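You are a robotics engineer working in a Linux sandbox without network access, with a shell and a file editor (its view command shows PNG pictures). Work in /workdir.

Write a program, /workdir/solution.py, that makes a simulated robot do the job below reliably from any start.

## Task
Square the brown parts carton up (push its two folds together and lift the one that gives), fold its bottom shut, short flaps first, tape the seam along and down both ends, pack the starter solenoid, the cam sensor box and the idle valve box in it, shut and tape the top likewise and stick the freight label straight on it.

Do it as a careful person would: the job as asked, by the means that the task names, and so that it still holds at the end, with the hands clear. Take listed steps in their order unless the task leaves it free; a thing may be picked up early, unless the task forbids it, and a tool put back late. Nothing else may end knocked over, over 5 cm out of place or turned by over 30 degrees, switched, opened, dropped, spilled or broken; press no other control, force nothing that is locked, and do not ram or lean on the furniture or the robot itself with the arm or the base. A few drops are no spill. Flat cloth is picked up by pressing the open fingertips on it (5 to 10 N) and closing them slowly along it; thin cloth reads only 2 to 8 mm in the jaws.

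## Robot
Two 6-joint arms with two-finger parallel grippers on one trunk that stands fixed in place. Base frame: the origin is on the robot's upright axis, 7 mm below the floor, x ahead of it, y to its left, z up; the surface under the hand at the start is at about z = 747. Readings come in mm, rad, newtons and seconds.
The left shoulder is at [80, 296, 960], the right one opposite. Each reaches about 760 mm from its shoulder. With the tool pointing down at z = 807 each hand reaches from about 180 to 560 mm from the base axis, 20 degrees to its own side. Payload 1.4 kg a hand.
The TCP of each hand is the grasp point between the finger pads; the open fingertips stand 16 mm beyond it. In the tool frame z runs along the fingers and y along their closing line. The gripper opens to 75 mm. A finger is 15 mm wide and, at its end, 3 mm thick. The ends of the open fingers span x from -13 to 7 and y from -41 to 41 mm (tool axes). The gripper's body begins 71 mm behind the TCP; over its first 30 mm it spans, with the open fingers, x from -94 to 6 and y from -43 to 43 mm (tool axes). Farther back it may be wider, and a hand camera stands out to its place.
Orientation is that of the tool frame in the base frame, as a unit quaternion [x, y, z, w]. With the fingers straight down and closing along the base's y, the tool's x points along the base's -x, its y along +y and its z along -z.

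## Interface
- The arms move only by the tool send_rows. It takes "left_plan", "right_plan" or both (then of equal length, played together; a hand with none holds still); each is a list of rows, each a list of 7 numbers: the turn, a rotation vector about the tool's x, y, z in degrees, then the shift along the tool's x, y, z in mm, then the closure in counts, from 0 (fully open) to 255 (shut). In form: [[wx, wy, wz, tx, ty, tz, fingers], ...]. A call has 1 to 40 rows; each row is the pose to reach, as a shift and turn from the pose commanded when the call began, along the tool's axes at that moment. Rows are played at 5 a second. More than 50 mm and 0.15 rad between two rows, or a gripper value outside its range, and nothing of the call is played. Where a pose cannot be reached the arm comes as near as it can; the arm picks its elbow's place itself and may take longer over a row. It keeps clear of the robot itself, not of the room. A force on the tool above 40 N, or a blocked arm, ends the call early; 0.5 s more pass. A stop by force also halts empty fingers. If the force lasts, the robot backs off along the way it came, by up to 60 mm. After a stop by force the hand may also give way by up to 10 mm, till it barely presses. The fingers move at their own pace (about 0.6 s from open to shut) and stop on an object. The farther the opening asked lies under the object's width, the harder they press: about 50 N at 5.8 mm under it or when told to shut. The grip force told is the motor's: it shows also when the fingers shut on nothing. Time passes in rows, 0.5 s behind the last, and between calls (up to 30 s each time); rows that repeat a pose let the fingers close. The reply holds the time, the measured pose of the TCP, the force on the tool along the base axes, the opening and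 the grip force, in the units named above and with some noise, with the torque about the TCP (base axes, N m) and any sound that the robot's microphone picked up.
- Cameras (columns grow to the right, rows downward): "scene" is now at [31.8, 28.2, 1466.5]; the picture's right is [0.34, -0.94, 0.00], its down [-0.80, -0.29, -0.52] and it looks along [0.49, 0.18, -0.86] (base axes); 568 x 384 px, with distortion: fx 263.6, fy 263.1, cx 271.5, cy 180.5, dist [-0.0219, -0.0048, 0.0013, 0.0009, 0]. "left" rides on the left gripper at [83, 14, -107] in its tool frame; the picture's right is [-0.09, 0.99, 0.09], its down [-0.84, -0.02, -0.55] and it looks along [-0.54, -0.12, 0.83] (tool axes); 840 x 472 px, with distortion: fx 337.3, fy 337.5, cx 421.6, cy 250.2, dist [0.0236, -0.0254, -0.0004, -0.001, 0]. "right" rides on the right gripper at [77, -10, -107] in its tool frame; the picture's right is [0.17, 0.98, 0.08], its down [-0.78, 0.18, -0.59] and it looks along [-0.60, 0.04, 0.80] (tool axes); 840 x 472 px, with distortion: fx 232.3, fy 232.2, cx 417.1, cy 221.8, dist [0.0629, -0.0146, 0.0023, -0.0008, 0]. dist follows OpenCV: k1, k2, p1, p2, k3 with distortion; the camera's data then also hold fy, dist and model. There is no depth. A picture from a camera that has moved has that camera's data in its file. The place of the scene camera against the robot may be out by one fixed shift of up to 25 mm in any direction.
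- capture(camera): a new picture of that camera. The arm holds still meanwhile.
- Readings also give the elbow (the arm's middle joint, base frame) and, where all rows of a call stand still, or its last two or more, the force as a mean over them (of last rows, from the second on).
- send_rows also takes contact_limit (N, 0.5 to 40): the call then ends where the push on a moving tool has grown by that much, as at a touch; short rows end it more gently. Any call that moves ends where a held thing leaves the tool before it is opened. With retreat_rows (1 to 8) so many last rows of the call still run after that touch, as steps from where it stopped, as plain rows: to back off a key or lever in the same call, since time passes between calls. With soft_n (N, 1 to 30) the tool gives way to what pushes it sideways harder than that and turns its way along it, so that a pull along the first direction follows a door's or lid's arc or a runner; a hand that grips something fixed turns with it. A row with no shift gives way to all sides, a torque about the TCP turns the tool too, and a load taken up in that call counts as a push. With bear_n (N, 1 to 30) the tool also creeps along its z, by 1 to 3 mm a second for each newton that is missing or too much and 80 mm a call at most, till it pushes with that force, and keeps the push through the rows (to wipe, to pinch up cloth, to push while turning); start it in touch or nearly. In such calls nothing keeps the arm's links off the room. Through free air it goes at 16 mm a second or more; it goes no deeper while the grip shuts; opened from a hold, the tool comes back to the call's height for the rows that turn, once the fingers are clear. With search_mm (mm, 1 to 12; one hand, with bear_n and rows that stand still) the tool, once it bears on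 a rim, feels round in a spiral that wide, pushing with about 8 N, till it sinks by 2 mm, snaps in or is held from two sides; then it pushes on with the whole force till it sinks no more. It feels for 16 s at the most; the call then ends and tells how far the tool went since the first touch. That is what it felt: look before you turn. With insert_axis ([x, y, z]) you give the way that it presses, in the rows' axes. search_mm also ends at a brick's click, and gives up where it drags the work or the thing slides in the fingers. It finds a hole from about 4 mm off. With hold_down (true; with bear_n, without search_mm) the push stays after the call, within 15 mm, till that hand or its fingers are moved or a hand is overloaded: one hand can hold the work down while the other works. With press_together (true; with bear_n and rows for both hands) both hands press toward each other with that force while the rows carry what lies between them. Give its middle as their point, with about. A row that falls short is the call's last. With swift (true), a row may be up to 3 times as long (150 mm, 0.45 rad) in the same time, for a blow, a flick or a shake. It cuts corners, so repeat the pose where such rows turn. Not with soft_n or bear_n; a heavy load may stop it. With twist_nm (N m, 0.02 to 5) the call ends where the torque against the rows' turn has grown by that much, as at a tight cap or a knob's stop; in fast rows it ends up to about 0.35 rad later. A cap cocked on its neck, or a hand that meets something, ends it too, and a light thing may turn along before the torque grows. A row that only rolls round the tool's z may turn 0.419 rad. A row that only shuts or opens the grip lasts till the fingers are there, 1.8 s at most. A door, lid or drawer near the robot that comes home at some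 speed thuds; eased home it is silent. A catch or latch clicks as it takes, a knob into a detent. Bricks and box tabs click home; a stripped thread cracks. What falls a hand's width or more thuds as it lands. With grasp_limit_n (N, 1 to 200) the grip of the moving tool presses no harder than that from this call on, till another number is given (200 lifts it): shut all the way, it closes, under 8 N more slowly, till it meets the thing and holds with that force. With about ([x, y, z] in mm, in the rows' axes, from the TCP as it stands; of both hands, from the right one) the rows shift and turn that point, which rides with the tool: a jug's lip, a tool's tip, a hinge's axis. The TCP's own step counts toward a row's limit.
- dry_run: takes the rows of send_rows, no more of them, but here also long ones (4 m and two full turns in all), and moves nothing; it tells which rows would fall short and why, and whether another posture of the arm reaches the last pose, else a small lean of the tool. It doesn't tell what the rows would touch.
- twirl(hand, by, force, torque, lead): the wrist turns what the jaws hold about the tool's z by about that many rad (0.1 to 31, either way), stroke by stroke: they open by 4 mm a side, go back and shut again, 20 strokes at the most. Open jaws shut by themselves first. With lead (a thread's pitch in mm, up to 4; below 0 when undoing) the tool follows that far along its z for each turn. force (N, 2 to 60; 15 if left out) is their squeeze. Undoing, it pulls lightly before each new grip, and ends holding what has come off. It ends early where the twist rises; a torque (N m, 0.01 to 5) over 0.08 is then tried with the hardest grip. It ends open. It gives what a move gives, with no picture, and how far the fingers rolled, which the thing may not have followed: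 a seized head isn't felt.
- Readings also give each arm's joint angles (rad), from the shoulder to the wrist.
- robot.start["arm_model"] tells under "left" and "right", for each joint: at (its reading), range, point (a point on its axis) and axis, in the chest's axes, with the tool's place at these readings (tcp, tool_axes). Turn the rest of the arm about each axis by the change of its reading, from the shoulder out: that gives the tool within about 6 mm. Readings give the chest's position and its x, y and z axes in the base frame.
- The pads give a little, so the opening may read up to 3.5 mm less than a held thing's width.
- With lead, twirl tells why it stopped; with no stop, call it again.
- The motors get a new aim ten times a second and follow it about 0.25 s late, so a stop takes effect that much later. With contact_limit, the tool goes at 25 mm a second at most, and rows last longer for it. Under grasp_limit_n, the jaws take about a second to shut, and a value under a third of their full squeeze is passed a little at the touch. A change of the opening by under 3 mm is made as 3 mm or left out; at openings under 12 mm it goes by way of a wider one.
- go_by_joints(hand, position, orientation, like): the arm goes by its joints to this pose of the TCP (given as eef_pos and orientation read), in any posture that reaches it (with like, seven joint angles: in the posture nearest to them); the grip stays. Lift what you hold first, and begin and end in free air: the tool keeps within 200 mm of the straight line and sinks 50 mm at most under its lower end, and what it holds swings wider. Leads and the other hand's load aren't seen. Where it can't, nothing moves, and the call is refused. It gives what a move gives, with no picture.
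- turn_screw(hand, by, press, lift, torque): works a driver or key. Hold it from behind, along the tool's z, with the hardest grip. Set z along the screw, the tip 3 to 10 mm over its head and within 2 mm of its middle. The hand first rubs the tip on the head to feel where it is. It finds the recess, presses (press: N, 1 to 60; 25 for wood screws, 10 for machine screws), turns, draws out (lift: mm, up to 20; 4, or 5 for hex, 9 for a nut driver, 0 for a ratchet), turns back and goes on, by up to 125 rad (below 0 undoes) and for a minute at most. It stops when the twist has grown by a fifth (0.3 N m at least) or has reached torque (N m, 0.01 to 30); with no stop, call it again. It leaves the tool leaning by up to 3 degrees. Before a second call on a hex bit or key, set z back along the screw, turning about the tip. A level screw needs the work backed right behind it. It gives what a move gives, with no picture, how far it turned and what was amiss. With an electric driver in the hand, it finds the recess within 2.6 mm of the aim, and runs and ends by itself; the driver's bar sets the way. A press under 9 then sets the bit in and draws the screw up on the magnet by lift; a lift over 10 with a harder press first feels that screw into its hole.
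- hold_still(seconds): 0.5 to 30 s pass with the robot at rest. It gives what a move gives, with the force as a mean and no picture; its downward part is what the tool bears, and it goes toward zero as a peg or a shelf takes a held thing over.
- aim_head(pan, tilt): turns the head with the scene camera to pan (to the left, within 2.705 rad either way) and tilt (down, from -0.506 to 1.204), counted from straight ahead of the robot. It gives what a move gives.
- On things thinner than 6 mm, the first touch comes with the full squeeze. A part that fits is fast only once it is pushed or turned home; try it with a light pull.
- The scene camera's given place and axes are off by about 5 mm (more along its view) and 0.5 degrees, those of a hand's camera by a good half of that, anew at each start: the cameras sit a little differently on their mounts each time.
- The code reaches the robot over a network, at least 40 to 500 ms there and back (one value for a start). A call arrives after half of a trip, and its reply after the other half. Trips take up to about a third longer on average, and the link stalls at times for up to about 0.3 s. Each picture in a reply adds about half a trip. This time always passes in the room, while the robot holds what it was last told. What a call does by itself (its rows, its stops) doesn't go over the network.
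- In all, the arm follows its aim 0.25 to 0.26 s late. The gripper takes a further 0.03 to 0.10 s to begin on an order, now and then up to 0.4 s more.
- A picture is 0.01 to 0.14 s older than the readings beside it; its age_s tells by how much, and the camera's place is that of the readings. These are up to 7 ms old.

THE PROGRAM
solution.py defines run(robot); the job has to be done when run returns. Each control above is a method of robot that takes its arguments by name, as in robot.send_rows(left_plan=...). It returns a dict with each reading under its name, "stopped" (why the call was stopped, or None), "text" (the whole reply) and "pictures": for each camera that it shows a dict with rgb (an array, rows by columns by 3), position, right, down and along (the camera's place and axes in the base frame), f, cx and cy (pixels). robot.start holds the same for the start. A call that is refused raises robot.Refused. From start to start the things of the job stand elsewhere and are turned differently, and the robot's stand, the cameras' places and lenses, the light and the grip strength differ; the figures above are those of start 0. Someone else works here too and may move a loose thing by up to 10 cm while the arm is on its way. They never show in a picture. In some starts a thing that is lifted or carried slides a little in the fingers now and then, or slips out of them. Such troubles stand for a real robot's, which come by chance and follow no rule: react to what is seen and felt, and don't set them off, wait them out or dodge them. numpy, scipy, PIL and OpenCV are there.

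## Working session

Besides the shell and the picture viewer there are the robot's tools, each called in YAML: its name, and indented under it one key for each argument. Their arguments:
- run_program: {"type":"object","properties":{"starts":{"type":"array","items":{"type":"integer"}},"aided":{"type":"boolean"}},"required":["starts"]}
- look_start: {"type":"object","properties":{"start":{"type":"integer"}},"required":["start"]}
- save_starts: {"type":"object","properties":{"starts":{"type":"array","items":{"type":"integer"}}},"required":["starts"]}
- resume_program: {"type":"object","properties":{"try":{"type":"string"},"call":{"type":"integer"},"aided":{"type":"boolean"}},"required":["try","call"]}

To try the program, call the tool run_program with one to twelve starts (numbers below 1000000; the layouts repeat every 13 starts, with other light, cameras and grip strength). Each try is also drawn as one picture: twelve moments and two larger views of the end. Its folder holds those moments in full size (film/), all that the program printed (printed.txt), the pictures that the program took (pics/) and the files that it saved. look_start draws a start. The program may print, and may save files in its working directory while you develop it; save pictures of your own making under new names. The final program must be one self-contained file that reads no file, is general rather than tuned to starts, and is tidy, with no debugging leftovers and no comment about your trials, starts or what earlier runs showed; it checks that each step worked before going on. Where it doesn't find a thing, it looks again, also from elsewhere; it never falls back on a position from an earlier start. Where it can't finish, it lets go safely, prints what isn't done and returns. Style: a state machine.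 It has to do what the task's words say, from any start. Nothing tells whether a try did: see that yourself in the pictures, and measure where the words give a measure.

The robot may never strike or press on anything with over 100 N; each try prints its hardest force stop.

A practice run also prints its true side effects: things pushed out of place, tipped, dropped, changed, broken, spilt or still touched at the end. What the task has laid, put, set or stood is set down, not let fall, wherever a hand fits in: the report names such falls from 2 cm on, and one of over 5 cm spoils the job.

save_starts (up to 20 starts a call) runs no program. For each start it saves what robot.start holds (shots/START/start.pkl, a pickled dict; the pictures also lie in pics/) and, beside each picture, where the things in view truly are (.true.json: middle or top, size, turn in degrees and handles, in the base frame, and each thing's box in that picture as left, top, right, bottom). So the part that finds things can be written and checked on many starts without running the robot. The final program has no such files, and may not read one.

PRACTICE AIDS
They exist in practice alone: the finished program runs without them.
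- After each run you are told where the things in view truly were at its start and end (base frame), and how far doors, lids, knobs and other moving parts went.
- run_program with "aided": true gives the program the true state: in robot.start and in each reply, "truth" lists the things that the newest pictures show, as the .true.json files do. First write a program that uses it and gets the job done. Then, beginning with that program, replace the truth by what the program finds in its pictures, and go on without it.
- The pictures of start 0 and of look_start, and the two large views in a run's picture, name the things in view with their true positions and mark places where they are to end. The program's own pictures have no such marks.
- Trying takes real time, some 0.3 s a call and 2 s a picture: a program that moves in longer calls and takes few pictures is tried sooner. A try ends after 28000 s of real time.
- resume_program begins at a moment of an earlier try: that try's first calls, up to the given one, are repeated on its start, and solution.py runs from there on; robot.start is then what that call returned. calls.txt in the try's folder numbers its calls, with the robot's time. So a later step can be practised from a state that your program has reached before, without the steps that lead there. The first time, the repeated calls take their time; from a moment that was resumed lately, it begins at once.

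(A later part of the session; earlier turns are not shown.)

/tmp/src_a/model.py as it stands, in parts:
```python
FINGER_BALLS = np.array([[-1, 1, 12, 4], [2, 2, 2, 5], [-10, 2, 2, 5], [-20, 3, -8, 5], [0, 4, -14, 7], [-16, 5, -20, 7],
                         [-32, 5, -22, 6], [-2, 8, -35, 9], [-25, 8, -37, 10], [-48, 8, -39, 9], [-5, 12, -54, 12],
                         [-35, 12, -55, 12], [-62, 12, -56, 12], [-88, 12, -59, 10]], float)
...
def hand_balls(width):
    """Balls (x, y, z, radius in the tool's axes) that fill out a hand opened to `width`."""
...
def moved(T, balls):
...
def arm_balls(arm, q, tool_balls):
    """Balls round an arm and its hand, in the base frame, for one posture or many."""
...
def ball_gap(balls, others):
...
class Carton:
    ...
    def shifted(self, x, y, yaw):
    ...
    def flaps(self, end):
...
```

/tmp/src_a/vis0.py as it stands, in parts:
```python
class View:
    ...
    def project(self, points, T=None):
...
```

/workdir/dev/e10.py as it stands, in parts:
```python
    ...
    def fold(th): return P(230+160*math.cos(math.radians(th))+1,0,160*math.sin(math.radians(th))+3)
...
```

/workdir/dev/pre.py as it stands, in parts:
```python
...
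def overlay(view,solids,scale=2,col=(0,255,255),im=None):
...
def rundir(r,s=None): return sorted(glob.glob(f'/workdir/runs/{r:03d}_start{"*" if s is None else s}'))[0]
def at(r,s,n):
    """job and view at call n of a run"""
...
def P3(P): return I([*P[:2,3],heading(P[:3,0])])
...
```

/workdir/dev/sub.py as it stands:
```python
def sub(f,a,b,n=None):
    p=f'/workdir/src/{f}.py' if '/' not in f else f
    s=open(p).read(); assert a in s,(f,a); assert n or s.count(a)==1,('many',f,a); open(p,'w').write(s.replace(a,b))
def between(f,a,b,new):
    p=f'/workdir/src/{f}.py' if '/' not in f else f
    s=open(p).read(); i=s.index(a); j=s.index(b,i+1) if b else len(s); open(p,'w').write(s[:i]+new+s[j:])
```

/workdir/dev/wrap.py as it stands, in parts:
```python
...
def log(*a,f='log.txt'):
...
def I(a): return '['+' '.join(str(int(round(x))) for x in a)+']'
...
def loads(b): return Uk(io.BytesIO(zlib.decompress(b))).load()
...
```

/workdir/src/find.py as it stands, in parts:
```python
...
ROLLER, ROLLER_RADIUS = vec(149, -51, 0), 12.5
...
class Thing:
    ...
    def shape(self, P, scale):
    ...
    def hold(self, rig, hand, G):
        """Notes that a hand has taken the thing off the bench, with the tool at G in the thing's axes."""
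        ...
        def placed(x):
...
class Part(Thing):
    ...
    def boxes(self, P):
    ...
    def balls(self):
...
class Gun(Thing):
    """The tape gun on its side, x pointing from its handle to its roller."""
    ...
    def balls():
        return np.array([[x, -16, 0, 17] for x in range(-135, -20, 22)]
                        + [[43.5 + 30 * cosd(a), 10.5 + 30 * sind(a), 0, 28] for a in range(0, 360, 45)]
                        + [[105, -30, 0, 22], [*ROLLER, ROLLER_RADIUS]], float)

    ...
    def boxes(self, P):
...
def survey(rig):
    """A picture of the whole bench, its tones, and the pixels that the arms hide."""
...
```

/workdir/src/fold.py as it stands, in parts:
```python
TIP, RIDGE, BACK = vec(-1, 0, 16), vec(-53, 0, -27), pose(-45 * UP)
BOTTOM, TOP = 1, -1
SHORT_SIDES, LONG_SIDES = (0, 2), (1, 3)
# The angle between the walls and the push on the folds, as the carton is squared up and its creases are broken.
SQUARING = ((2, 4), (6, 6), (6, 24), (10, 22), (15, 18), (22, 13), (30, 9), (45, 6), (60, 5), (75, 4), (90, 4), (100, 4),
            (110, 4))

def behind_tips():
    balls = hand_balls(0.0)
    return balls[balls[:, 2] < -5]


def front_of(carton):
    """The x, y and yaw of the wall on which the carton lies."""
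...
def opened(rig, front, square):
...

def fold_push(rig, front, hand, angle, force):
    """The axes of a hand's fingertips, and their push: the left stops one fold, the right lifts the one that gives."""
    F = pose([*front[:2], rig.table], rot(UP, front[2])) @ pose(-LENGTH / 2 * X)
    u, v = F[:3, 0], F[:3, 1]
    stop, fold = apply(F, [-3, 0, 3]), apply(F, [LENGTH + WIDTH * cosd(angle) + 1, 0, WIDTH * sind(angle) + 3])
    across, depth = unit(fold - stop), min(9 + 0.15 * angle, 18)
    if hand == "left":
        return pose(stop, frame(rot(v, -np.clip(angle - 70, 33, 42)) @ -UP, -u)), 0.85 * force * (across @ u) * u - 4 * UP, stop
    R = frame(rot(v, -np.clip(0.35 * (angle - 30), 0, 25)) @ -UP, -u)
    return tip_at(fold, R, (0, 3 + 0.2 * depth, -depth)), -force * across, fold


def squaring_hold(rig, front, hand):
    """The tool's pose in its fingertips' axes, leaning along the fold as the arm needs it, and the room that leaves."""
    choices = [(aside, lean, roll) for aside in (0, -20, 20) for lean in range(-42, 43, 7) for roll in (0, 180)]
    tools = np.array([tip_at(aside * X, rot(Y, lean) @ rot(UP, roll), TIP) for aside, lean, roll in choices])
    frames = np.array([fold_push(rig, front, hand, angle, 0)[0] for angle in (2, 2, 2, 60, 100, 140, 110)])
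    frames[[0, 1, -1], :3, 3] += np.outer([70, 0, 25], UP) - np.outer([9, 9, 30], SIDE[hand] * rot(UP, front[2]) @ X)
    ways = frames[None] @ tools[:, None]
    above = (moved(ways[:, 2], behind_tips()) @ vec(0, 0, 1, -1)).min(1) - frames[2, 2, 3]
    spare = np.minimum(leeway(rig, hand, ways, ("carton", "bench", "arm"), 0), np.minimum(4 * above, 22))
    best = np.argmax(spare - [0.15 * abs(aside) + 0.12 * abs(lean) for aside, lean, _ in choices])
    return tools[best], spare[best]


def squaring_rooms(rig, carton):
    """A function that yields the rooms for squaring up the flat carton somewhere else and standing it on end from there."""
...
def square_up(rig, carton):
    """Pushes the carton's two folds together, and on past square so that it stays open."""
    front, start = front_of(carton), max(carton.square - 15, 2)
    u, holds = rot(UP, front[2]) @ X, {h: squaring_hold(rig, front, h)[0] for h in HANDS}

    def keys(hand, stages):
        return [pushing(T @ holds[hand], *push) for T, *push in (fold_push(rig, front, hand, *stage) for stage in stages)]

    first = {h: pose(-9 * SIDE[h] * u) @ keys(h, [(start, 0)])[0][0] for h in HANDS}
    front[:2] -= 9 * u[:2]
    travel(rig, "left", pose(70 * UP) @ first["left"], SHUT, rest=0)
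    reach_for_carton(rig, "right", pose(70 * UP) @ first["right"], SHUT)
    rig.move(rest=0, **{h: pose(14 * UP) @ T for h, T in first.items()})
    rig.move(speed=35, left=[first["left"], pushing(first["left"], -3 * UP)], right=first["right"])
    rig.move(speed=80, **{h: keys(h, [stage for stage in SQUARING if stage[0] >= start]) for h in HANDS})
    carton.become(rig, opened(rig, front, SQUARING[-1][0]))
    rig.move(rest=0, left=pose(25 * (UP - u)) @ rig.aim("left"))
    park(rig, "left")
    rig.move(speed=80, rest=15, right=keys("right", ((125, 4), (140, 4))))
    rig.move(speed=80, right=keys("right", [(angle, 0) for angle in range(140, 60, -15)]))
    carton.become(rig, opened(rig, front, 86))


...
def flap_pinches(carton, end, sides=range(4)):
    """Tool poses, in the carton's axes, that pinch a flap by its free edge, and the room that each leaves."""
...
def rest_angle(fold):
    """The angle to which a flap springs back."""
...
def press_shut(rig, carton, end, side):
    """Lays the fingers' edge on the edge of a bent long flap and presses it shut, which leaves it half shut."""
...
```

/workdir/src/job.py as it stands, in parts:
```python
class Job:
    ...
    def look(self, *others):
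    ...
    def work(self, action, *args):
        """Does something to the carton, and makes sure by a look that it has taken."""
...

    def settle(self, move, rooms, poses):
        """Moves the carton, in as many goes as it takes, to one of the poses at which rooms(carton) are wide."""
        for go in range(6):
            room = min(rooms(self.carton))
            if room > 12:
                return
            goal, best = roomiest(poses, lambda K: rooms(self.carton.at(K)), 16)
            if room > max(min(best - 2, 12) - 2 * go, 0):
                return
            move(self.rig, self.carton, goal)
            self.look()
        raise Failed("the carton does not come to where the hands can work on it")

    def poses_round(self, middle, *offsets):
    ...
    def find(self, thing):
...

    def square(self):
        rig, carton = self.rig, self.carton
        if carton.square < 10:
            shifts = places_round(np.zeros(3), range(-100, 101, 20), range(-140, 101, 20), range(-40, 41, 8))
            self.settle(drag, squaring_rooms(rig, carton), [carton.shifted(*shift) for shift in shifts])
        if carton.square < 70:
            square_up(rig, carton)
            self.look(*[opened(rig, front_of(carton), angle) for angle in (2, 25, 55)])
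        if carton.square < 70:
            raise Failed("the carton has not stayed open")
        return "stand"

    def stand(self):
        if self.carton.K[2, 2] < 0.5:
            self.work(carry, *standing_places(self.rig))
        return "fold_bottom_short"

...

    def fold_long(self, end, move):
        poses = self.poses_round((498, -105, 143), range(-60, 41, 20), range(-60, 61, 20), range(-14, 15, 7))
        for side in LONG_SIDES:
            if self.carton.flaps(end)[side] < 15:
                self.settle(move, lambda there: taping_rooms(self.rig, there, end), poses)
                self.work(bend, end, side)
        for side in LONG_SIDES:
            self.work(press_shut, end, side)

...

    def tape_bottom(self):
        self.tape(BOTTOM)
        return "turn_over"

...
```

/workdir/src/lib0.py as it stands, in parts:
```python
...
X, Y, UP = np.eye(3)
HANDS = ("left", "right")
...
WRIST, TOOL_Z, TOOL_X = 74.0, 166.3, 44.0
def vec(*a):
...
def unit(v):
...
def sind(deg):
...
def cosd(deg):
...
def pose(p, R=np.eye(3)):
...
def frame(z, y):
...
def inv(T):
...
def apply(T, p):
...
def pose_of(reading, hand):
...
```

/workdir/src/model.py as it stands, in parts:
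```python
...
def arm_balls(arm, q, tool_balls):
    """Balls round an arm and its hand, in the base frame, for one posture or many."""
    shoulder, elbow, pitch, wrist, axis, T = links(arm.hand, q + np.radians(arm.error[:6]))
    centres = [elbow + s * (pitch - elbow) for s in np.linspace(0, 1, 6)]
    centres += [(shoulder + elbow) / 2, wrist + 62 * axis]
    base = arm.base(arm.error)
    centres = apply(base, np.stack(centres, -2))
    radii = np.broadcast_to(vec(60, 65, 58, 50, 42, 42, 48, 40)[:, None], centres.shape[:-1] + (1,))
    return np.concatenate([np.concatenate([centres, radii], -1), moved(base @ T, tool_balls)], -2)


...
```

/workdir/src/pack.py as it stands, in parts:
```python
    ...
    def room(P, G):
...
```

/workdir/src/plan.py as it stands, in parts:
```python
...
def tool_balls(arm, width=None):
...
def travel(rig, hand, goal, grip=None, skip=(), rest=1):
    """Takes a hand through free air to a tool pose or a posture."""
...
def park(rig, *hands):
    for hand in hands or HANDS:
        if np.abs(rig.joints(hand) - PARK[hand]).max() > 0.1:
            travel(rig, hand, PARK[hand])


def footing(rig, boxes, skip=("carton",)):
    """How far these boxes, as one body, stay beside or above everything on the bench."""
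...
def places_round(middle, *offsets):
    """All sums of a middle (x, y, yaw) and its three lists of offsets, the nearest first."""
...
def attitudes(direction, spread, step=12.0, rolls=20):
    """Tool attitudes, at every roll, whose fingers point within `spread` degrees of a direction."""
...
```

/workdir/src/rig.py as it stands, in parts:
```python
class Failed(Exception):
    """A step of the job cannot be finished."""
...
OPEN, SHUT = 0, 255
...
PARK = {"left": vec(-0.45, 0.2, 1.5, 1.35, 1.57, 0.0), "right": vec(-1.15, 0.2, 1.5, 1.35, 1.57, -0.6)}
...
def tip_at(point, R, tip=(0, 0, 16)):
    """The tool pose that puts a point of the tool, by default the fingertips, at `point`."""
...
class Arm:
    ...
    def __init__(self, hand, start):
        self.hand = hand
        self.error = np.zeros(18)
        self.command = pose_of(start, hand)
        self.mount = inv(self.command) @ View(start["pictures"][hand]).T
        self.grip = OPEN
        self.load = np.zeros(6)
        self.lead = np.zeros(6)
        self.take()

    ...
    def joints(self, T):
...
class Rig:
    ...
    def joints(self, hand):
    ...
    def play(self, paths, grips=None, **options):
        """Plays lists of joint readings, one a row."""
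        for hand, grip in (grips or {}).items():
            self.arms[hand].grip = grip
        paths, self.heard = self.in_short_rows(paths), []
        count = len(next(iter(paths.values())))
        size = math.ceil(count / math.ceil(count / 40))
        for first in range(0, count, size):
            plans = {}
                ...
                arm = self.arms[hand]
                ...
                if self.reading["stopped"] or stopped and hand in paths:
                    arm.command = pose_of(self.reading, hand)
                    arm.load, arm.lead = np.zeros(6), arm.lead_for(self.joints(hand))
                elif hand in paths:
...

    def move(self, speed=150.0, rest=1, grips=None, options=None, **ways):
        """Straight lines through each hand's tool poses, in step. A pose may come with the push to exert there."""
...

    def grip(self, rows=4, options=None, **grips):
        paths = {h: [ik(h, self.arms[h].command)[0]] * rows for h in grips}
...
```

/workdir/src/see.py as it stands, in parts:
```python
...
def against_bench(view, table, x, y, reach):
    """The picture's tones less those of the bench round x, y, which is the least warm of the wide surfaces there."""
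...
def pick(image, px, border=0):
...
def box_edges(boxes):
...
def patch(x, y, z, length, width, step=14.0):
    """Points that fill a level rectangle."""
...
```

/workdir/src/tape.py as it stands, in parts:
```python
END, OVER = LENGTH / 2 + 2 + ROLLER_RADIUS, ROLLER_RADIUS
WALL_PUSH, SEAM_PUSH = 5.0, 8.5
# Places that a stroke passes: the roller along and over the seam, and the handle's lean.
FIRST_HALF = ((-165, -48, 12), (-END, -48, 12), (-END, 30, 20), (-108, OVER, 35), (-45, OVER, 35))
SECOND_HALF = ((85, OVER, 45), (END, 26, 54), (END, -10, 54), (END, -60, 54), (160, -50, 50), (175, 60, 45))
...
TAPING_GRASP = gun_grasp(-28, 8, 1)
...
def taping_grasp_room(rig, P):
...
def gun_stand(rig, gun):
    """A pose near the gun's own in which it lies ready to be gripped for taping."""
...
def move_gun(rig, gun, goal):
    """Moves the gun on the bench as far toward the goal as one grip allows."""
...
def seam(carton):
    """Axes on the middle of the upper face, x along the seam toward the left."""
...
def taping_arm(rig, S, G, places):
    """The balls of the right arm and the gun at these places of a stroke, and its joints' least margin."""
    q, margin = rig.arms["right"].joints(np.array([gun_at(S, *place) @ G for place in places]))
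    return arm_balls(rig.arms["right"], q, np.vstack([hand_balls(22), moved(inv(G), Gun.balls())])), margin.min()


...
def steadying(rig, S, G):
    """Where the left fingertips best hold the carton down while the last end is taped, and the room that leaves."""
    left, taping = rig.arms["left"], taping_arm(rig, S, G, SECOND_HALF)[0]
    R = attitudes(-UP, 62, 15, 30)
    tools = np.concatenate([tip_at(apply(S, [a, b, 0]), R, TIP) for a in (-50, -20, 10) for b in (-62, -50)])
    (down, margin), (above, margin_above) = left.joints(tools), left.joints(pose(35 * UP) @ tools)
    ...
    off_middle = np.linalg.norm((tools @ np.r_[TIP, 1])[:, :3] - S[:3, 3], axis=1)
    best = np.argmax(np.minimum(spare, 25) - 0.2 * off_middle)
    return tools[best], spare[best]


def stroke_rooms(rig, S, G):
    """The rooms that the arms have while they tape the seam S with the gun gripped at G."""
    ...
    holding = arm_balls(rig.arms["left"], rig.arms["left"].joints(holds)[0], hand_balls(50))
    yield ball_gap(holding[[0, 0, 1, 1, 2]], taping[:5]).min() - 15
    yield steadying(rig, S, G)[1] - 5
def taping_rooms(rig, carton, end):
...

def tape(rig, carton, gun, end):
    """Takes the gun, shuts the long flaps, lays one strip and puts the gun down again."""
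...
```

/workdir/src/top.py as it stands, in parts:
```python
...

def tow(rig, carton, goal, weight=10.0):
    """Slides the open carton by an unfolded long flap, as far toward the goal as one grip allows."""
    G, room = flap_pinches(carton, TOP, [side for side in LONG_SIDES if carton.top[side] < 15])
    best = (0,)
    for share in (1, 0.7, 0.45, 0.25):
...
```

```bash
cd /workdir && for s in 41 49 48; do sed -n '/ fold_top_long 0/,/tape_top 0/p' runs/084_start$s/log.txt | grep -E "place|tow|seen" | cut -c1-130; done; cat > /tmp/t.py <<'EOF'
exec(open('/workdir/dev/pre.py').read())
for s,n in ((41,430),(49,411)):
    job=loads(open(rundir(84,s)+f'/ck_{n}.pkl','rb').read())['job']; rig=job.rig
    B={h:arm_balls(rig.arms[h],rig.joints(h),tool_balls(rig.arms[h])) for h in HANDS}
    D=np.linalg.norm(B['left'][:,None,:3]-B['right'][:,:3],axis=2)-B['left'][:,None,3]-B['right'][:,3]
    for k in np.argsort(D.ravel())[:4]:
        i,j=np.unravel_index(k,D.shape); print(s,i,j,round(D[i,j]),I(B['left'][i]),I(B['right'][j]))
    S=seam(job.carton); print(P3(S),I(list(stroke_rooms(rig,S,TAPING_GRASP))),rig.joints('left').round(2).tolist(),rig.joints('right').round(2).tolist())
    T=steadying(rig,S,TAPING_GRASP)[0]; print(I(apply(inv(S)@T,TIP)),(inv(S)@T)[:3,2])
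print(len(FINGER_BALLS)*2+8,len(hand_balls(0))+8)
EOF
python3 /tmp/t.py; grep -n -A22 "^def links" src/lib0.py; python3 - <<'EOF'
import cv2
a=[cv2.imread(f'/workdir/runs/084_start{s}/film.png') for s in (41,)]
print(a[0].shape); h=a[0].shape[0]; cv2.imwrite('/tmp/m.jpg',a[0][int(h*0.58):])
EOF
```

```text
364  place settle [478 -125 -44] 15
364 tow [478 -125 -44]
374  seen 0 [482 -125 -44] d [4 0 0] 90 [86 0 86 29] [81] |  |[544 -63 799] y-44 t90
384  seen 0 [488 -134 -47] d [6 -9 -3] 90 [86 31 86 24] [93 93] |  |[554 -77 799] y-47 t90
390  seen 0 [488 -134 -47] d [0 0 0] 90 [86 47 86 24] [93 93] |  |[554 -77 799] y-47 t90
396  seen 0 [489 -134 -47] d [0 0 0] 90 [86 47 86 42] [90 92] |  |[554 -77 799] y-47 t90
349  place settle [498 -125 -44] 11
349 tow [498 -125 -44]
359  seen 0 [501 -121 -44] d [3 4 0] 90 [86 0 86 29] [96] |  |[567 -60 796] y-44 t90
359  place settle [498 -125 -44] 11
369  seen 0 [509 -131 -46] d [8 -10 -2] 90 [86 24 86 23] [98 81] |  |[579 -74 796] y-47 t90
375  seen 0 [508 -131 -46] d [-1 -1 0] 90 [86 42 86 22] [100 100] |  |[578 -75 796] y-47 t90
381  seen 0 [508 -131 -46] d [1 0 0] 90 [86 42 86 47] [100 98] |  |[578 -75 796] y-47 t90
353  place settle [478 -125 -37] 17
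353 tow [478 -125 -37]
363  seen 0 [482 -125 -37] d [4 0 0] 90 [86 0 86 28] [98] |  |[525 -60 801] y-38 t90
373  seen 0 [489 -135 -40] d [7 -10 -2] 90 [86 30 86 28] [96 93] |  |[535 -72 801] y-41 t90
379  seen 0 [488 -135 -40] d [0 0 0] 90 [86 47 86 28] [100 100] |  |[535 -72 801] y-41 t90
385  seen 0 [489 -134 -40] d [1 0 0] 90 [86 46 86 47] [94 98] |  |[535 -72 801] y-41 t90
41 0 55 25 [296 194 1075 60] [270 102 1111 17]
41 0 54 26 [296 194 1075 60] [259 113 1126 17]
41 1 56 26 [341 174 1062 65] [280 91 1095 17]
41 1 57 26 [341 174 1062 65] [291 80 1079 17]
[489 -134 133] [20 20 55 30 4] [0.42, 1.13, 0.94, 0.37, 0.69, 0.77] [1.29, -0.05, 2.28, -0.6, 2.2, -0.73]
[10 -62 0] [-0.7  0.6 -0.5]
49 1 53 30 [351 174 1053 65] [314 74 1085 17]
49 1 54 38 [351 174 1053 65] [323 60 1071 17]
49 0 53 46 [307 195 1066 60] [314 74 1085 17]
49 2 53 47 [395 154 1039 58] [314 74 1085 17]
[508 -131 134] [22 27 47 30 4] [0.44, 1.15, 0.93, 0.3, 0.71, 0.67] [1.09, 0.06, 2.46, -0.91, 2.21, -0.81]
[10 -50 0] [-0.7  0.6 -0.5]
36 53
85:def links(hand, q):
86-    """Shoulder, elbow, the two wrist points, the wrist's axis and the tool's pose, for one posture or many."""
87-    s, q = SIDE[hand], np.moveaxis(np.degrees(q), -1, 0)
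88-    R = rot(UP, -s * q[0])
89-    shoulder = vec(60, 300 * s, SHOULDER_Z) + R @ vec(20, 0, 0)
90-    elbow = shoulder + R @ rot(Y, q[1]) @ vec(0, 0, UPPER)
91-    pitch = elbow + R @ rot(Y, q[1] + q[2] - 90) @ vec(245, 0, 60)
92-    R = R @ rot(Y, q[1] + q[2] + q[3] - 180)
93-    wrist, axis = pitch + R @ vec(0, 0, -WRIST), R @ X
94-    R = R @ rot(X, s * (q[4] - 90)) @ rot(UP, s * q[5]) * vec(-1, 1, -1)
95-    return shoulder, elbow, pitch, wrist, axis, pose(wrist + R @ vec(TOOL_X, 0, TOOL_Z), R)
96-
97-
98-def fk(hand, q):
99-    return links(hand, q)[-1]
100-
101-
102-def ik(hand, T, offsets=0.0):
103-    """Joint readings for one tool pose or many, and how far (rad) they stay inside their ranges."""
104-    s, R = SIDE[hand], T[..., :3, :3]
105-    w = T[..., :3, 3] - R @ vec(TOOL_X, 0, TOOL_Z) - vec(60, 300 * s, SHOULDER_Z)
106-    azimuth = np.arctan2(w[..., 1], w[..., 0])
107-    R = rot(UP, -np.degrees(azimuth)) @ R
(1000, 1280, 3)
```

View /tmp/m.jpg

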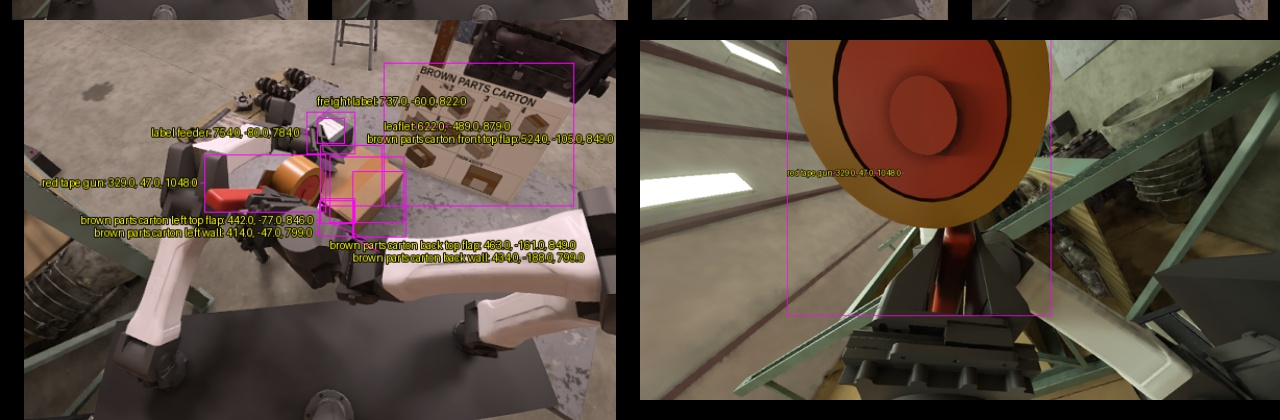

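```bash
cd /workdir && cat > /tmp/x.py <<'EOF'
def main(job):
    rig=job.rig; rig.reading=SPY.start
    rig.robot.aim_head(pan=0.1,tilt=1.0); rig.look(); rig.look('right'); rig.look('left')
EOF
ls runs/084_start49/film | tr '\n' ' '; ls runs/084_start49/v_4* | tr '\n' ' '; cat > /tmp/t.py <<'EOF'
exec(open('/workdir/dev/pre.py').read())
ims=[]
for r,s,n in ((84,44,81),(84,44,67)):
    job,rig,v=at(r,s,n); im=cv2.resize(v.rgb[...,::-1],None,fx=2,fy=2,interpolation=cv2.INTER_CUBIC)
    for h in HANDS:
        for b in arm_balls(rig.arms[h],rig.joints(h),np.zeros((0,4))):
            d=np.linalg.norm(b[:3]-v.T[:3,3]); ring=np.column_stack([cosd(np.arange(0,360,10)),sind(np.arange(0,360,10)),np.zeros(36)])
            p=v.project(b[:3]+b[3]*ring@frame(b[:3]-v.T[:3,3],v.T[:3,1]).T); cv2.polylines(im,[np.round(p*2+.5).astype(np.int32)],True,(0,255,255))
    ims.append(im[:620])
cv2.imwrite('/tmp/m.jpg',ims[0])
EOF
python3 /tmp/t.py; sed -n '/ tape_top 0/,$p' runs/084_start49/moves.txt | grep -E "grasp|roller|NOTE" | cut -c1-100 | head -22
```

```text
00_0s.png 01_153s.png 02_281s.png 03_438s.png 04_545s.png 05_678s.png 06_784s.png 07_850s.png 08_892s.png 09_993s.png 10_1022s.png 11_1123s.png 387  grasp [-1.5  0.4  1.4] [ 0.  -1.2  0. ] 1.0
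394  grasp [ 0.4  0.5 -0.2] [0.  1.8 0. ] 1.0
    roller [-165 -48 12] [-166 0 -45]
    roller [-130 -48 12 5] [-125 1 -50]
    roller [-130 -25 12 5] [-125 4 -31]
    roller [-130 0 12 5] [-124 4 -7]
    roller [-134 0 12] [-135 4 -3]
    roller [-109 30 35] [-109 1 29]
    roller [-107 23 35] [-108 0 27]
    roller [-107 12 35 0 6] [-104 4 9]
    roller [-75 12 35 1 8] [-72 3 7]
    roller [85 12 45 1 8] [91 3 6]
NOTE 409 ['the left forearm leant on something, up to 9 N']
    roller [100 12 50 1 6] [93 9 8]
NOTE 410 ['the left forearm leant on something, up to 11 N']
    roller [117 12 50 1 6] [96 19 7]
NOTE 411 ['right hand out of reach, approached as far as the arm can: row 10 (row 10: the arm would 
NOTE 412 ['the left forearm leant on something, up to 12 N']
NOTE 413 ['the left forearm leant on something, up to 12 N']
NOTE 414 ['left hand out of reach, approached as far as the arm can: row 13 (row 13: joint 4 at its 
NOTE 421 ["right hand out of reach, approached as far as the arm can: row 6 (row 6: the arm can't tals: cannot access 'runs/084_start49/v_4*': No such file or directory
```

View /tmp/m.jpg

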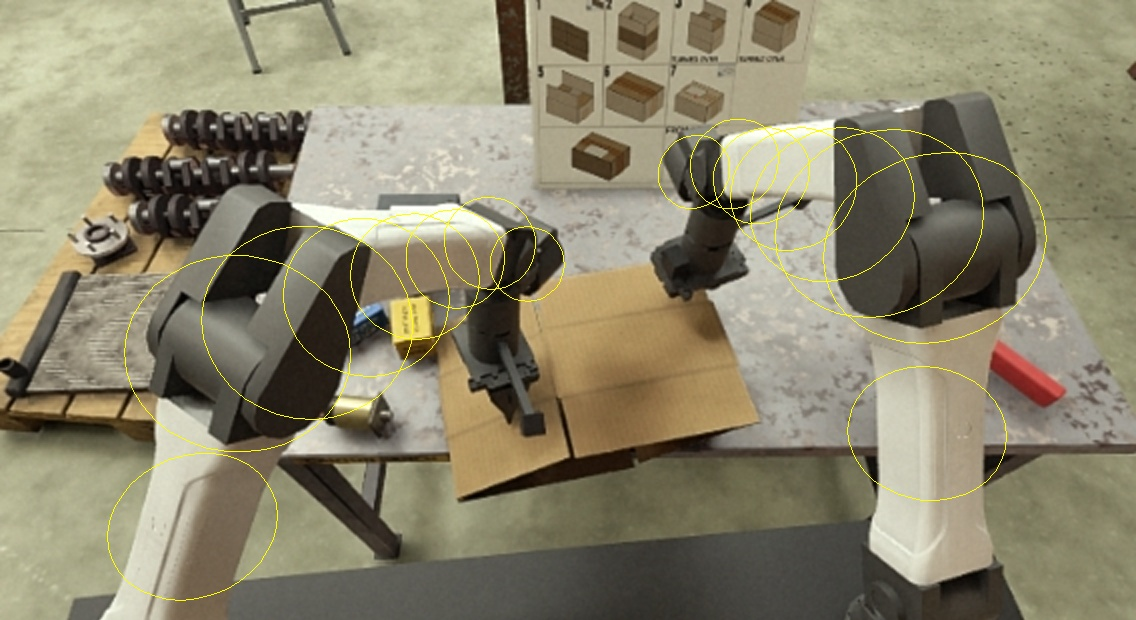

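```bash
cd /workdir && cat > /tmp/e.py <<'EOF'
exec(open('/workdir/dev/sub.py').read())
sub('model','''    centres += [(shoulder + elbow) / 2, wrist + 62 * axis]
''','''    over = np.cross(pitch - elbow, np.cross(pitch - wrist, axis)) / WRIST
    centres += [elbow + s * (pitch - elbow) + 0.24 * (1 - s) * over for s in (0.27, 0.48)]
    centres += [(shoulder + elbow) / 2, wrist + 62 * axis]
''')
sub('model','vec(60, 65, 58, 50, 42, 42, 48, 40)','vec(60, 65, 58, 50, 42, 42, 57, 44, 48, 40)')
sub('find','''[[105, -30, 0, 22], [*ROLLER''','''[[-141, -16, 0, 20], [105, -30, 0, 22], [*ROLLER''')
EOF
python3 /tmp/e.py; python3 /tmp/t.py;  cat > /tmp/t2.py <<'EOF'
exec(open('/workdir/dev/pre.py').read())
for s,n in ((41,430),(49,411)):
    job=loads(open(rundir(84,s)+f'/ck_{n}.pkl','rb').read())['job']; rig=job.rig
    job.gun.hold(rig,'right',TAPING_GRASP)
    B={h:arm_balls(rig.arms[h],rig.joints(h),tool_balls(rig.arms[h])) for h in HANDS}
    print(ball_gap(B['left'],B['right']))
t=time.time()
for yaw in (136,143,150,157,164):
  for x in (460,500,540):
    print(yaw,x,*[f"{y}:"+I(list(stroke_rooms(rig,seam(job.carton.at(job.carton.placed(x,y,yaw))),TAPING_GRASP))).ljust(22) for y in (-85,-125,-165,-205)])
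print(time.time()-t, rig.room['leaflet'][0][0][:3,3])
EOF
python3 /tmp/t2.py
```

```text
23.70332387707292
27.281863100117093
136 460 -85:[27 1 65 29 13]        -125:[18 12 65 27 17]       -165:[9 26 53 26 17]        -205:[1 26 22 25 17]       
136 500 -85:[28 5 81 31 4]         -125:[19 26 57 29 13]       -165:[11 26 29 27 15]       -205:[3 26 -1 26 -2]       
136 540 -85:[31 -25 54 33 -5]      -125:[22 2 29 31 -5]        -165:[15 29 3 29 -6]        -205:[7 27 -26 28 -6]      
143 460 -85:[16 6 43 25 24]        -125:[8 13 43 23 20]        -165:[-1 13 43 23 21]       -205:[-10 13 17 22 23]     
143 500 -85:[18 -15 79 26 17]      -125:[10 4 55 25 26]        -165:[1 26 26 24 17]        -205:[-7 26 -4 23 13]      
143 540 -85:[21 -41 54 28 13]      -125:[13 -18 28 26 13]      -165:[5 12 1 25 11]         -205:[-1 25 -28 24 11]     
150 460 -85:[6 6 26 22 21]         -125:[-2 6 26 21 21]        -165:[-11 6 26 21 21]       -205:[-23 6 10 20 21]      
150 500 -85:[8 -26 59 23 21]       -125:[0 -19 51 22 21]       -165:[-8 14 21 21 20]       -205:[-16 25 -11 21 20]    
150 540 -85:[12 -45 52 24 21]      -125:[4 -37 25 23 20]       -165:[-2 -5 -4 22 18]       -205:[-8 26 -34 22 18]     
157 460 -85:[-3 -1 16 20 28]       -125:[-12 -3 16 20 28]      -165:[-24 -1 16 20 28]      -205:[-32 -1 1 20 28]      
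157 500 -85:[0 -34 44 21 28]       -125:[-8 -40 44 20 28]      -165:[-16 -9 13 20 28]      -205:[-24 24 -19 20 22]    
157 540 -85:[4 -47 47 21 28]       -125:[-2 -44 19 21 22]      -165:[-8 -24 -10 20 22]     -205:[-11 10 -41 20 22]    
164 460 -85:[-13 -4 13 21 22]      -125:[-24 -7 13 21 45]      -165:[-32 -13 13 22 45]     -205:[-66 -111 -11 22 45]  
164 500 -85:[-8 -39 34 20 45]      -125:[-15 -44 34 20 45]     -165:[-21 -34 3 21 36]      -205:[-27 3 -30 21 22]     
164 540 -85:[-1 -43 39 20 35]      -125:[-6 -47 10 20 21]      -165:[-9 -43 -20 20 22]     -205:[-22 -8 -51 20 22]    
6.402270078659058 [738.2 -22.5 872.7]
```

View /tmp/m.jpg

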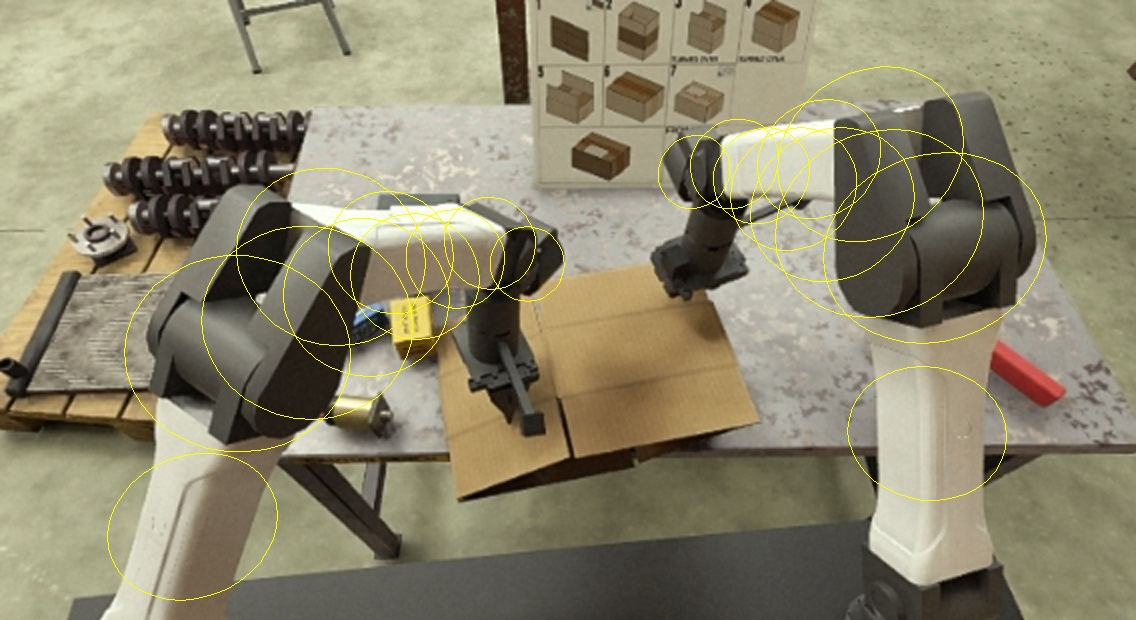

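```bash
cd /workdir && cat > /tmp/t2.py <<'EOF'
exec(open('/workdir/dev/pre.py').read())
job,rig,v=at(84,49,int(sorted(glob.glob(rundir(84,49)+'/v_*.pkl'))[-5][-7:-4])); print(rig.last_view[0])
g=job.gun; im=overlay(v,box_edges(g.boxes(g.P)),4); c=(v.project(g.P[:3,3][None])[0]*4).astype(int); cv2.imwrite('/tmp/m.jpg',im[max(c[1]-230,0):c[1]+230,c[0]-250:c[0]+250])
job=loads(open(rundir(84,49)+f'/ck_411.pkl','rb').read())['job']; rig=job.rig
def steadying(rig, S, G):
    left, taping = rig.arms["left"], taping_arm(rig, S, G, SECOND_HALF)[0]
    taping[:,-3,3]=45
    R = attitudes(-UP, 76, 15, 30)
    tools = np.concatenate([tip_at(apply(S, [a, b, 0]), R, TIP) for a in (-95,-60, -25, 10) for b in (-66, -50, 55)])
    (down, margin), (above, margin_above) = left.joints(tools), left.joints(pose(35 * UP) @ tools)
    margin = np.minimum(margin, margin_above + 0.05)
    spare = np.minimum(100 * margin, 4 * (moved(tools, behind_tips()) @ vec(0, 0, 1, -1) - S[2, 3]).min(1) + 12)
    good = spare > 0
    for q, right in ((down, taping.reshape(-1, 4)), (above, taping[[0, -1]].reshape(-1, 4))):
        spare[good] = np.minimum(spare[good], ball_gap(arm_balls(left, q[good], hand_balls(0)), right))
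    best = np.argmax(spare); T=tools[best]
    return f"{spare[best]:.0f} m{100*margin[best]:.0f} {I(apply(inv(S)@T,TIP)[:2])} {I(ball_gap(arm_balls(left,down[best],hand_balls(0))[None],taping))}"
for yaw in (136,143,150):
  for x,y in ((440,-105),(480,-85),(480,-125),(480,-165),(520,-125)):
    print(yaw,x,y,steadying(rig,seam(job.carton.at(job.carton.placed(x,y,yaw))),TAPING_GRASP),'|',steadying(rig,pose(80*UP)@seam(job.carton.at(job.carton.placed(x,y,yaw))),TAPING_GRASP))
EOF
python3 /tmp/t2.py
```

```text
scene
136 440 -105 12 m17 [10 -66] [31 29 25 24 12 51] | 9 m9 [-60 -66] [41 32 18 15 19 42]
136 480 -85 -0 m-0 [-25 55] [-89 -69 -54 -12 -25 -62] | -0 m-0 [-60 -66] [-47 -76 -65 -23 -41 -37]
136 480 -125 7 m47 [10 -66] [27 7 18 35 30 15] | 3 m28 [10 -66] [36 12 5 13 3 46]
136 480 -165 18 m32 [10 -66] [38 18 25 44 33 28] | 11 m11 [10 -66] [45 31 20 22 14 57]
136 520 -125 -0 m-0 [-25 55] [-75 -78 -86 -40 -66 -68] | -0 m-0 [-60 -66] [-30 -46 -58 -60 -67 -23]
143 440 -105 45 m45 [10 -66] [45 49 46 51 51 52] | 27 m32 [-95 -66] [37 42 37 45 43 56]
143 480 -85 22 m34 [-25 -66] [33 27 35 45 31 39] | 20 m42 [10 -66] [39 20 21 38 27 42]
143 480 -125 25 m41 [-60 -66] [27 32 39 37 51 44] | 23 m55 [-25 -66] [34 33 28 23 33 48]
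143 480 -165 34 m34 [10 -66] [40 34 44 51 51 39] | 23 m38 [-25 -66] [34 33 28 23 33 48]
143 520 -125 22 m22 [10 -50] [39 23 27 46 34 39] | 20 m52 [10 -66] [50 23 21 21 20 37]
150 440 -105 58 m70 [-25 -66] [59 77 77 71 79 65] | 44 m44 [-25 -66] [48 55 60 78 70 65]
150 480 -85 40 m77 [10 -66] [47 53 69 68 70 40] | 39 m46 [10 -66] [45 39 44 64 55 50]
150 480 -125 41 m61 [10 -66] [47 64 71 68 70 60] | 32 m36 [10 -66] [39 38 32 32 34 50]
150 480 -165 41 m42 [10 -66] [47 75 71 68 70 78] | 27 m27 [-25 -66] [37 68 68 60 76 93]
150 520 -125 31 m34 [10 -66] [35 38 49 66 64 42] | 27 m27 [-25 -66] [51 51 47 41 50 66]
```

View /tmp/m.jpg

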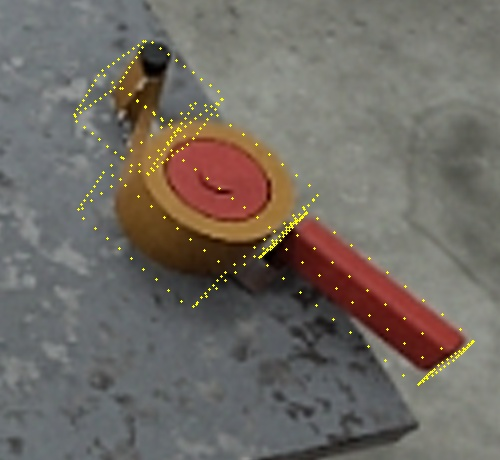

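```bash
cd /workdir && cat > /tmp/e.py <<'EOF'
exec(open('/workdir/dev/sub.py').read())
sub('tape','''    return arm_balls(rig.arms["right"], q, np.vstack([hand_balls(22), moved(inv(G), Gun.balls())])), margin.min()''',
'''    gun = moved(inv(G), np.vstack([Gun.balls(), HANDLE_BERTH]))
    return arm_balls(rig.arms["right"], q, np.vstack([hand_balls(22), gun])), margin.min()''')
sub('tape','''WALL_PUSH, SEAM_PUSH = 5.0, 8.5
''','''WALL_PUSH, SEAM_PUSH = 5.0, 8.5
HANDLE_BERTH = vec(-141, -16, 0, 45)
''')
sub('tape','attitudes(-UP, 62, 15, 30)','attitudes(-UP, 76, 15, 30)')
sub('tape','for a in (-50, -20, 10) for b in (-62, -50)','for a in (-60, -25, 10) for b in (-64, -50)')
sub('tape','np.argmax(np.minimum(spare, 25) - 0.2 * off_middle)','np.argmax(np.minimum(spare, 30) - 0.1 * off_middle)')
sub('tape','''holding[[0, 0, 1, 1, 2]], taping[:5]).min() - 15''','''holding[[0, 0, 1, 1, 2]], taping[:5]).min() - 12''')
sub('tape','''def tape(rig, carton, gun, end):''','''def seam_gapes(rig, carton):
    """Whether the carton's dark inside shows between the long flaps."""
    view, shades, _ = survey(rig)
    brightness = pick(shades, view.project(apply(seam(carton), patch(0, 0, 0, 150, 80, 5)))[None])[..., 2]
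    return np.percentile(brightness, 75) - np.percentile(brightness, 4) > 1.0


def tape(rig, carton, gun, end):''')
# squaring
between('fold','# The angle between the walls','def behind_tips','''# The angle between the walls, the push on the folds and how far the right fingers reach down past theirs.
# The first stroke opens the carton; the second takes a deeper hold and breaks the creases.
FIRST_STROKE = ((2, 4, 9), (6, 6, 10), (6, 24, 10), (10, 22, 10), (15, 18, 11), (22, 13, 12), (30, 9, 13), (45, 6, 14), (58, 5, 14),
                (40, 1, 12), (22, 0, 10), (14, 0, 10))
SECOND_STROKE = ((18, 0, 10), (30, 1, 26), (45, 4, 24), (60, 5, 22), (75, 4, 22), (90, 4, 22), (100, 4, 22), (110, 4, 22))


''')
sub('fold','def fold_push(rig, front, hand, angle, force):','def fold_push(rig, front, hand, angle, force=0.0, depth=22.0):')
sub('fold','across, depth = unit(fold - stop), min(9 + 0.15 * angle, 18)','across, depth = unit(fold - stop), min(depth, fold[2] - rig.table)')
sub('fold','fold_push(rig, front, hand, angle, 0)[0]','fold_push(rig, front, hand, angle)[0]')
sub('fold','''    rig.move(speed=80, **{h: keys(h, [stage for stage in SQUARING if stage[0] >= start]) for h in HANDS})
''','''    if carton.square < 20:
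        rig.move(speed=80, **{h: keys(h, FIRST_STROKE) for h in HANDS})
    rig.move(speed=65, **{h: keys(h, [stage for stage in SECOND_STROKE if stage[0] >= start]) for h in HANDS})
''')
sub('fold','SQUARING[-1][0]','SECOND_STROKE[-1][0]')
sub('fold','rig.move(speed=80, rest=15,','rig.move(speed=65, rest=15,')
# sync
sub('rig','''        self.grip = OPEN
''','''        self.grip, self.adrift = OPEN, False
''')
sub('rig','''                    arm.command = pose_of(self.reading, hand)
''','''                    arm.command, arm.adrift = pose_of(self.reading, hand), True
''')
sub('rig','''    def grip(self, rows=4''','''    def anchor(self, hand):
        """Rows count from the last command, which a stop leaves unknown; this commands a known pose again."""
        arm = self.arms[hand]
        with suppress(self.robot.Refused):
            self.reading = self.robot.go_by_joints(hand=hand, position=arm.command[:3, 3].tolist(),
                                                   orientation=Rot.from_matrix(arm.command[:3, :3]).as_quat().tolist())
            arm.adrift = False

    def grip(self, rows=4''')
sub('plan','''            travel(rig, hand, PARK[hand])
''','''            travel(rig, hand, PARK[hand])
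        if rig.arms[hand].adrift:
            rig.anchor(hand)
''')
# job
between('job','    def square(self):','    def stand(self):','''    def look_at_walls(self):
        self.look(*[opened(self.rig, front_of(self.carton), angle) for angle in (2, 25, 45, 65, 86)])

    def square(self):
        rig, carton = self.rig, self.carton
        if self.tries:
            self.look_at_walls()
        if carton.square < 10:
            shifts = places_round(np.zeros(3), range(-100, 101, 20), range(-140, 101, 20), range(-40, 41, 8))
            self.settle(drag, squaring_rooms(rig, carton), [carton.shifted(*shift) for shift in shifts])
        if carton.square < 70:
            square_up(rig, carton)
            self.look_at_walls()
        if carton.square < 70:
            raise Failed("the carton has not stayed open")
        return "stand"

''')
between('job','    def fold_long(self','    def tape_bottom(self):','''    def ready_for_tape(self, end, move, enough=12):
        poses = self.poses_round((480, -105, 144), range(-60, 61, 20), range(-60, 61, 20), range(-8, 9, 4))
        self.settle(move, lambda there: taping_rooms(self.rig, there, end), poses, enough)

    def fold_long(self, end, move):
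        for side in LONG_SIDES:
            if self.carton.flaps(end)[side] < 15:
                self.ready_for_tape(end, move)
                self.work(bend, end, side)
        for side in LONG_SIDES:
            press_shut(self.rig, self.carton, end, side)
            self.look()

    def fold_bottom_long(self):
        self.fold_long(BOTTOM, carry)
        return "tape_bottom"

    def tape(self, end):
        rig, gun, carton = self.rig, self.gun, self.carton
        if self.tries:
            self.find(gun)
        for _ in range(3):
            if taping_grasp_room(rig, gun.P) < 6:
                move_gun(rig, gun, gun_stand(rig, gun))
        self.ready_for_tape(end, tow if carton.flaps(end).min() < 60 else drag, 3)
        self.before = carton.at(carton.K)
        tape(rig, carton, gun, end)
        self.look()
        if seam_gapes(rig, carton):
            carton.flaps(end)[1::2] = rest_angle(89)
            raise Failed("the tape does not hold the flaps shut")

''')
sub('job','def settle(self, move, rooms, poses):','def settle(self, move, rooms, poses, enough=12):')
sub('job','''            if room > 12:
''','''            if room > enough:
''')
sub('job','max(min(best - 2, 12) - 2 * go, 0)','max(min(best - 2, enough) - 2 * go, 0)')
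sub('top','''    """Slides the open carton by an unfolded long flap, as far toward the goal as one grip allows."""
    G, room = flap_pinches(carton, TOP, [side for side in LONG_SIDES if carton.top[side] < 15])
''','''    """Slides the carton by the long flaps that stand highest, as far toward the goal as one grip allows."""
    end, weight = (BOTTOM, 3.0) if carton.K[2, 2] > 0 else (TOP, 10.0)
    angles = carton.flaps(end)
    G, room = flap_pinches(carton, end, [side for side in LONG_SIDES if angles[side] < angles[1::2].min() + 15])
''')
sub('top','def tow(rig, carton, goal, weight=10.0):','def tow(rig, carton, goal):')
EOF
python3 /tmp/e.py; cat > /tmp/t.py <<'EOF'
exec(open('/workdir/dev/pre.py').read())
for D in sorted(glob.glob('/workdir/runs/08[34]_*')):
    r,s=int(D[14:17]),int(D.split('start')[1]); L=open(D+'/log.txt').read().split('\n'); out=[]
    for i,l in enumerate(L):
        if re.match(r'\d+ tape -?1',l) if (re:=__import__('re')) else 0:
            if not L[i-1].split()[3:4]==['0']: continue
            for n in [int(l.split()[0])]+[int(x.split()[0]) for x in L[i:] if ' seen' in x][:1]:
                try: job,rig,v=at(r,s,n)
                except Exception as e: continue
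                sh=against_bench(v,rig.table,500,-100,300); b=pick(sh,v.project(apply(seam(job.carton),patch(0,0,0,150,80,5)))[None])[...,2]
                out.append(f'{np.percentile(b,75)-np.percentile(b,4):.2f}')
            out.append('|')
    print(s,*out)
EOF
python3 /tmp/t.py; sed -n '/ pack 0/,$p' runs/084_start46/moves.txt | grep -v -E "travel<park|withdraw" | cut -c1-170 | tail -42
```

```text
1
2
3 2.02 0.33 |
4 2.04 0.21 | 2.13 0.14 |
6 1.81 1.64 |
8
41 2.18 0.08 | 2.41 |
44 1.97 2.11 |
46 1.95 0.09 |
47 1.82 0.94 |
48 2.10 1.11 | 2.29 0.06 |
49 2.05 0.30 | 1.87 |
50 1.90 0.08 |
51 2.05 0.20 |
365  seen 0 [385 -149 -15] d [14 2 -6] 90 [0 0 0 0] [70] |  |[401 -72 800] y-14 t90
== 365 pack 0 1001 s cpu 81
365 put_in [7 0 0]
  366 travel<fetch l[345 123 868] d[1 0 1] r[0 0 0] F[0 0 1] o75.0
367  confirm cam sensor box [345 116 -79] [339 114 -78] 1.04 1.0 T[339 111 769 102 0]
  368 fetch<put_in l[339 120 784] d[1 -1 2] r[0 0 0] F[0 0 0] o75.0
  369 fetch<put_in l[338 121 783] d[0 0 1] r[0 0 0] F[0 0 0] o45.8
  370 fetch<put_in l[337 121 830] d[-1 0 -2] r[0 0 0] F[0 0 -2] o45.8
  371 travel<put_in l[458 -158 976] d[-1 -1 2] r[0 0 0] F[0 2 -1] o45.8
  372 put_in<pack l[444 -143 823] d[11 -10 33] r[-3 -3 0] F[-2 2 4] o45.8
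  373 put_in<pack l[459 -157 970] d[0 1 -4] r[0 0 0] F[0 0 -2] o45.8
!! 373 the cam sensor box does not go down into the carton @ put_in<pack<step<run
== 373 pack 1 1034 s cpu 84
379  locate cam sensor box [350 84 -81] 1.05 0.77 T[347 79 769 101 0]
379  seen 0 [396 -137 -20] d [11 12 -6] 90 [0 0 0 0] [56] |  |[421 -64 800] y-20 t90
379 seek_all_over
380  locate cam sensor box [350 84 -81] 1.05 0.77 T[347 79 769 101 0]
380 restage [7 0 0]
380  place restage [400 210 -81] 14
  381 travel<fetch l[350 85 866] d[0 1 -1] r[0 0 0] F[0 1 -1] o74.8
382  confirm cam sensor box [350 84 -81] [347 85 -79] 1.04 1.0 T[347 79 769 101 0]
  383 fetch<restage l[348 86 785] d[0 1 3] r[0 0 0] F[0 0 0] o74.8
  384 fetch<restage l[347 85 784] d[0 0 2] r[0 0 0] F[0 1 2] o48.5
  385 fetch<restage l[346 86 831] d[-1 1 -1] r[0 0 0] F[0 0 -2] o48.5
  386 travel<restage l[398 211 825] d[-2 1 3] r[0 0 0] F[-2 -2 -2] o48.5
  387 restage<pack l[402 211 787] d[2 1 5] r[0 -1 0] F[-2 1 0] o48.2
  388 let_go<restage l[401 210 786] d[1 0 4] r[0 -1 0] F[-1 2 3] o48.0
  389 let_go<restage l[399 211 784] d[-1 1 2] r[0 0 0] F[0 0 0] o75.0
  390 restage<pack l[400 209 841] d[0 -1 -1] r[0 0 0] F[0 0 0] o75.0
390 put_in [7 0 0]
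  391 travel<fetch l[398 216 866] d[-1 0 -1] r[0 0 0] F[-1 0 0] o75.0
392  confirm cam sensor box [400 210 -81] [399 207 -81] 1.04 0.95 T[399 203 769 99 0]
  393 fetch<put_in l[400 215 784] d[2 0 2] r[0 0 0] F[0 0 1] o75.0
  394 fetch<put_in l[399 215 782] d[1 1 0] r[0 0 0] F[1 0 0] o45.8
  395 fetch<put_in l[396 216 829] d[-2 1 -2] r[0 0 0] F[-1 -1 -2] o45.8
  396 travel<put_in l[464 -152 975] d[-1 -3 1] r[0 0 0] F[2 -2 -1] o45.8
  397 put_in<pack l[456 -138 821] d[11 -12 31] r[-3 -3 0] F[-3 4 4] o45.8
  398 put_in<pack l[465 -148 971] d[0 0 -3] r[0 1 0] F[0 1 -2] o45.8
!! 398 the cam sensor box does not go down into the carton @ put_in<pack<step<run
== 398 pack 2 1108 s cpu 91
NOTE 401 ["left hand out of reach, approached as far as the arm can: row 1 (row 1: the arm can't take that pose from this posture; short by 0.0 mm and 0.052 rad)"]
END 401 pack 1118 s cpu 91
```

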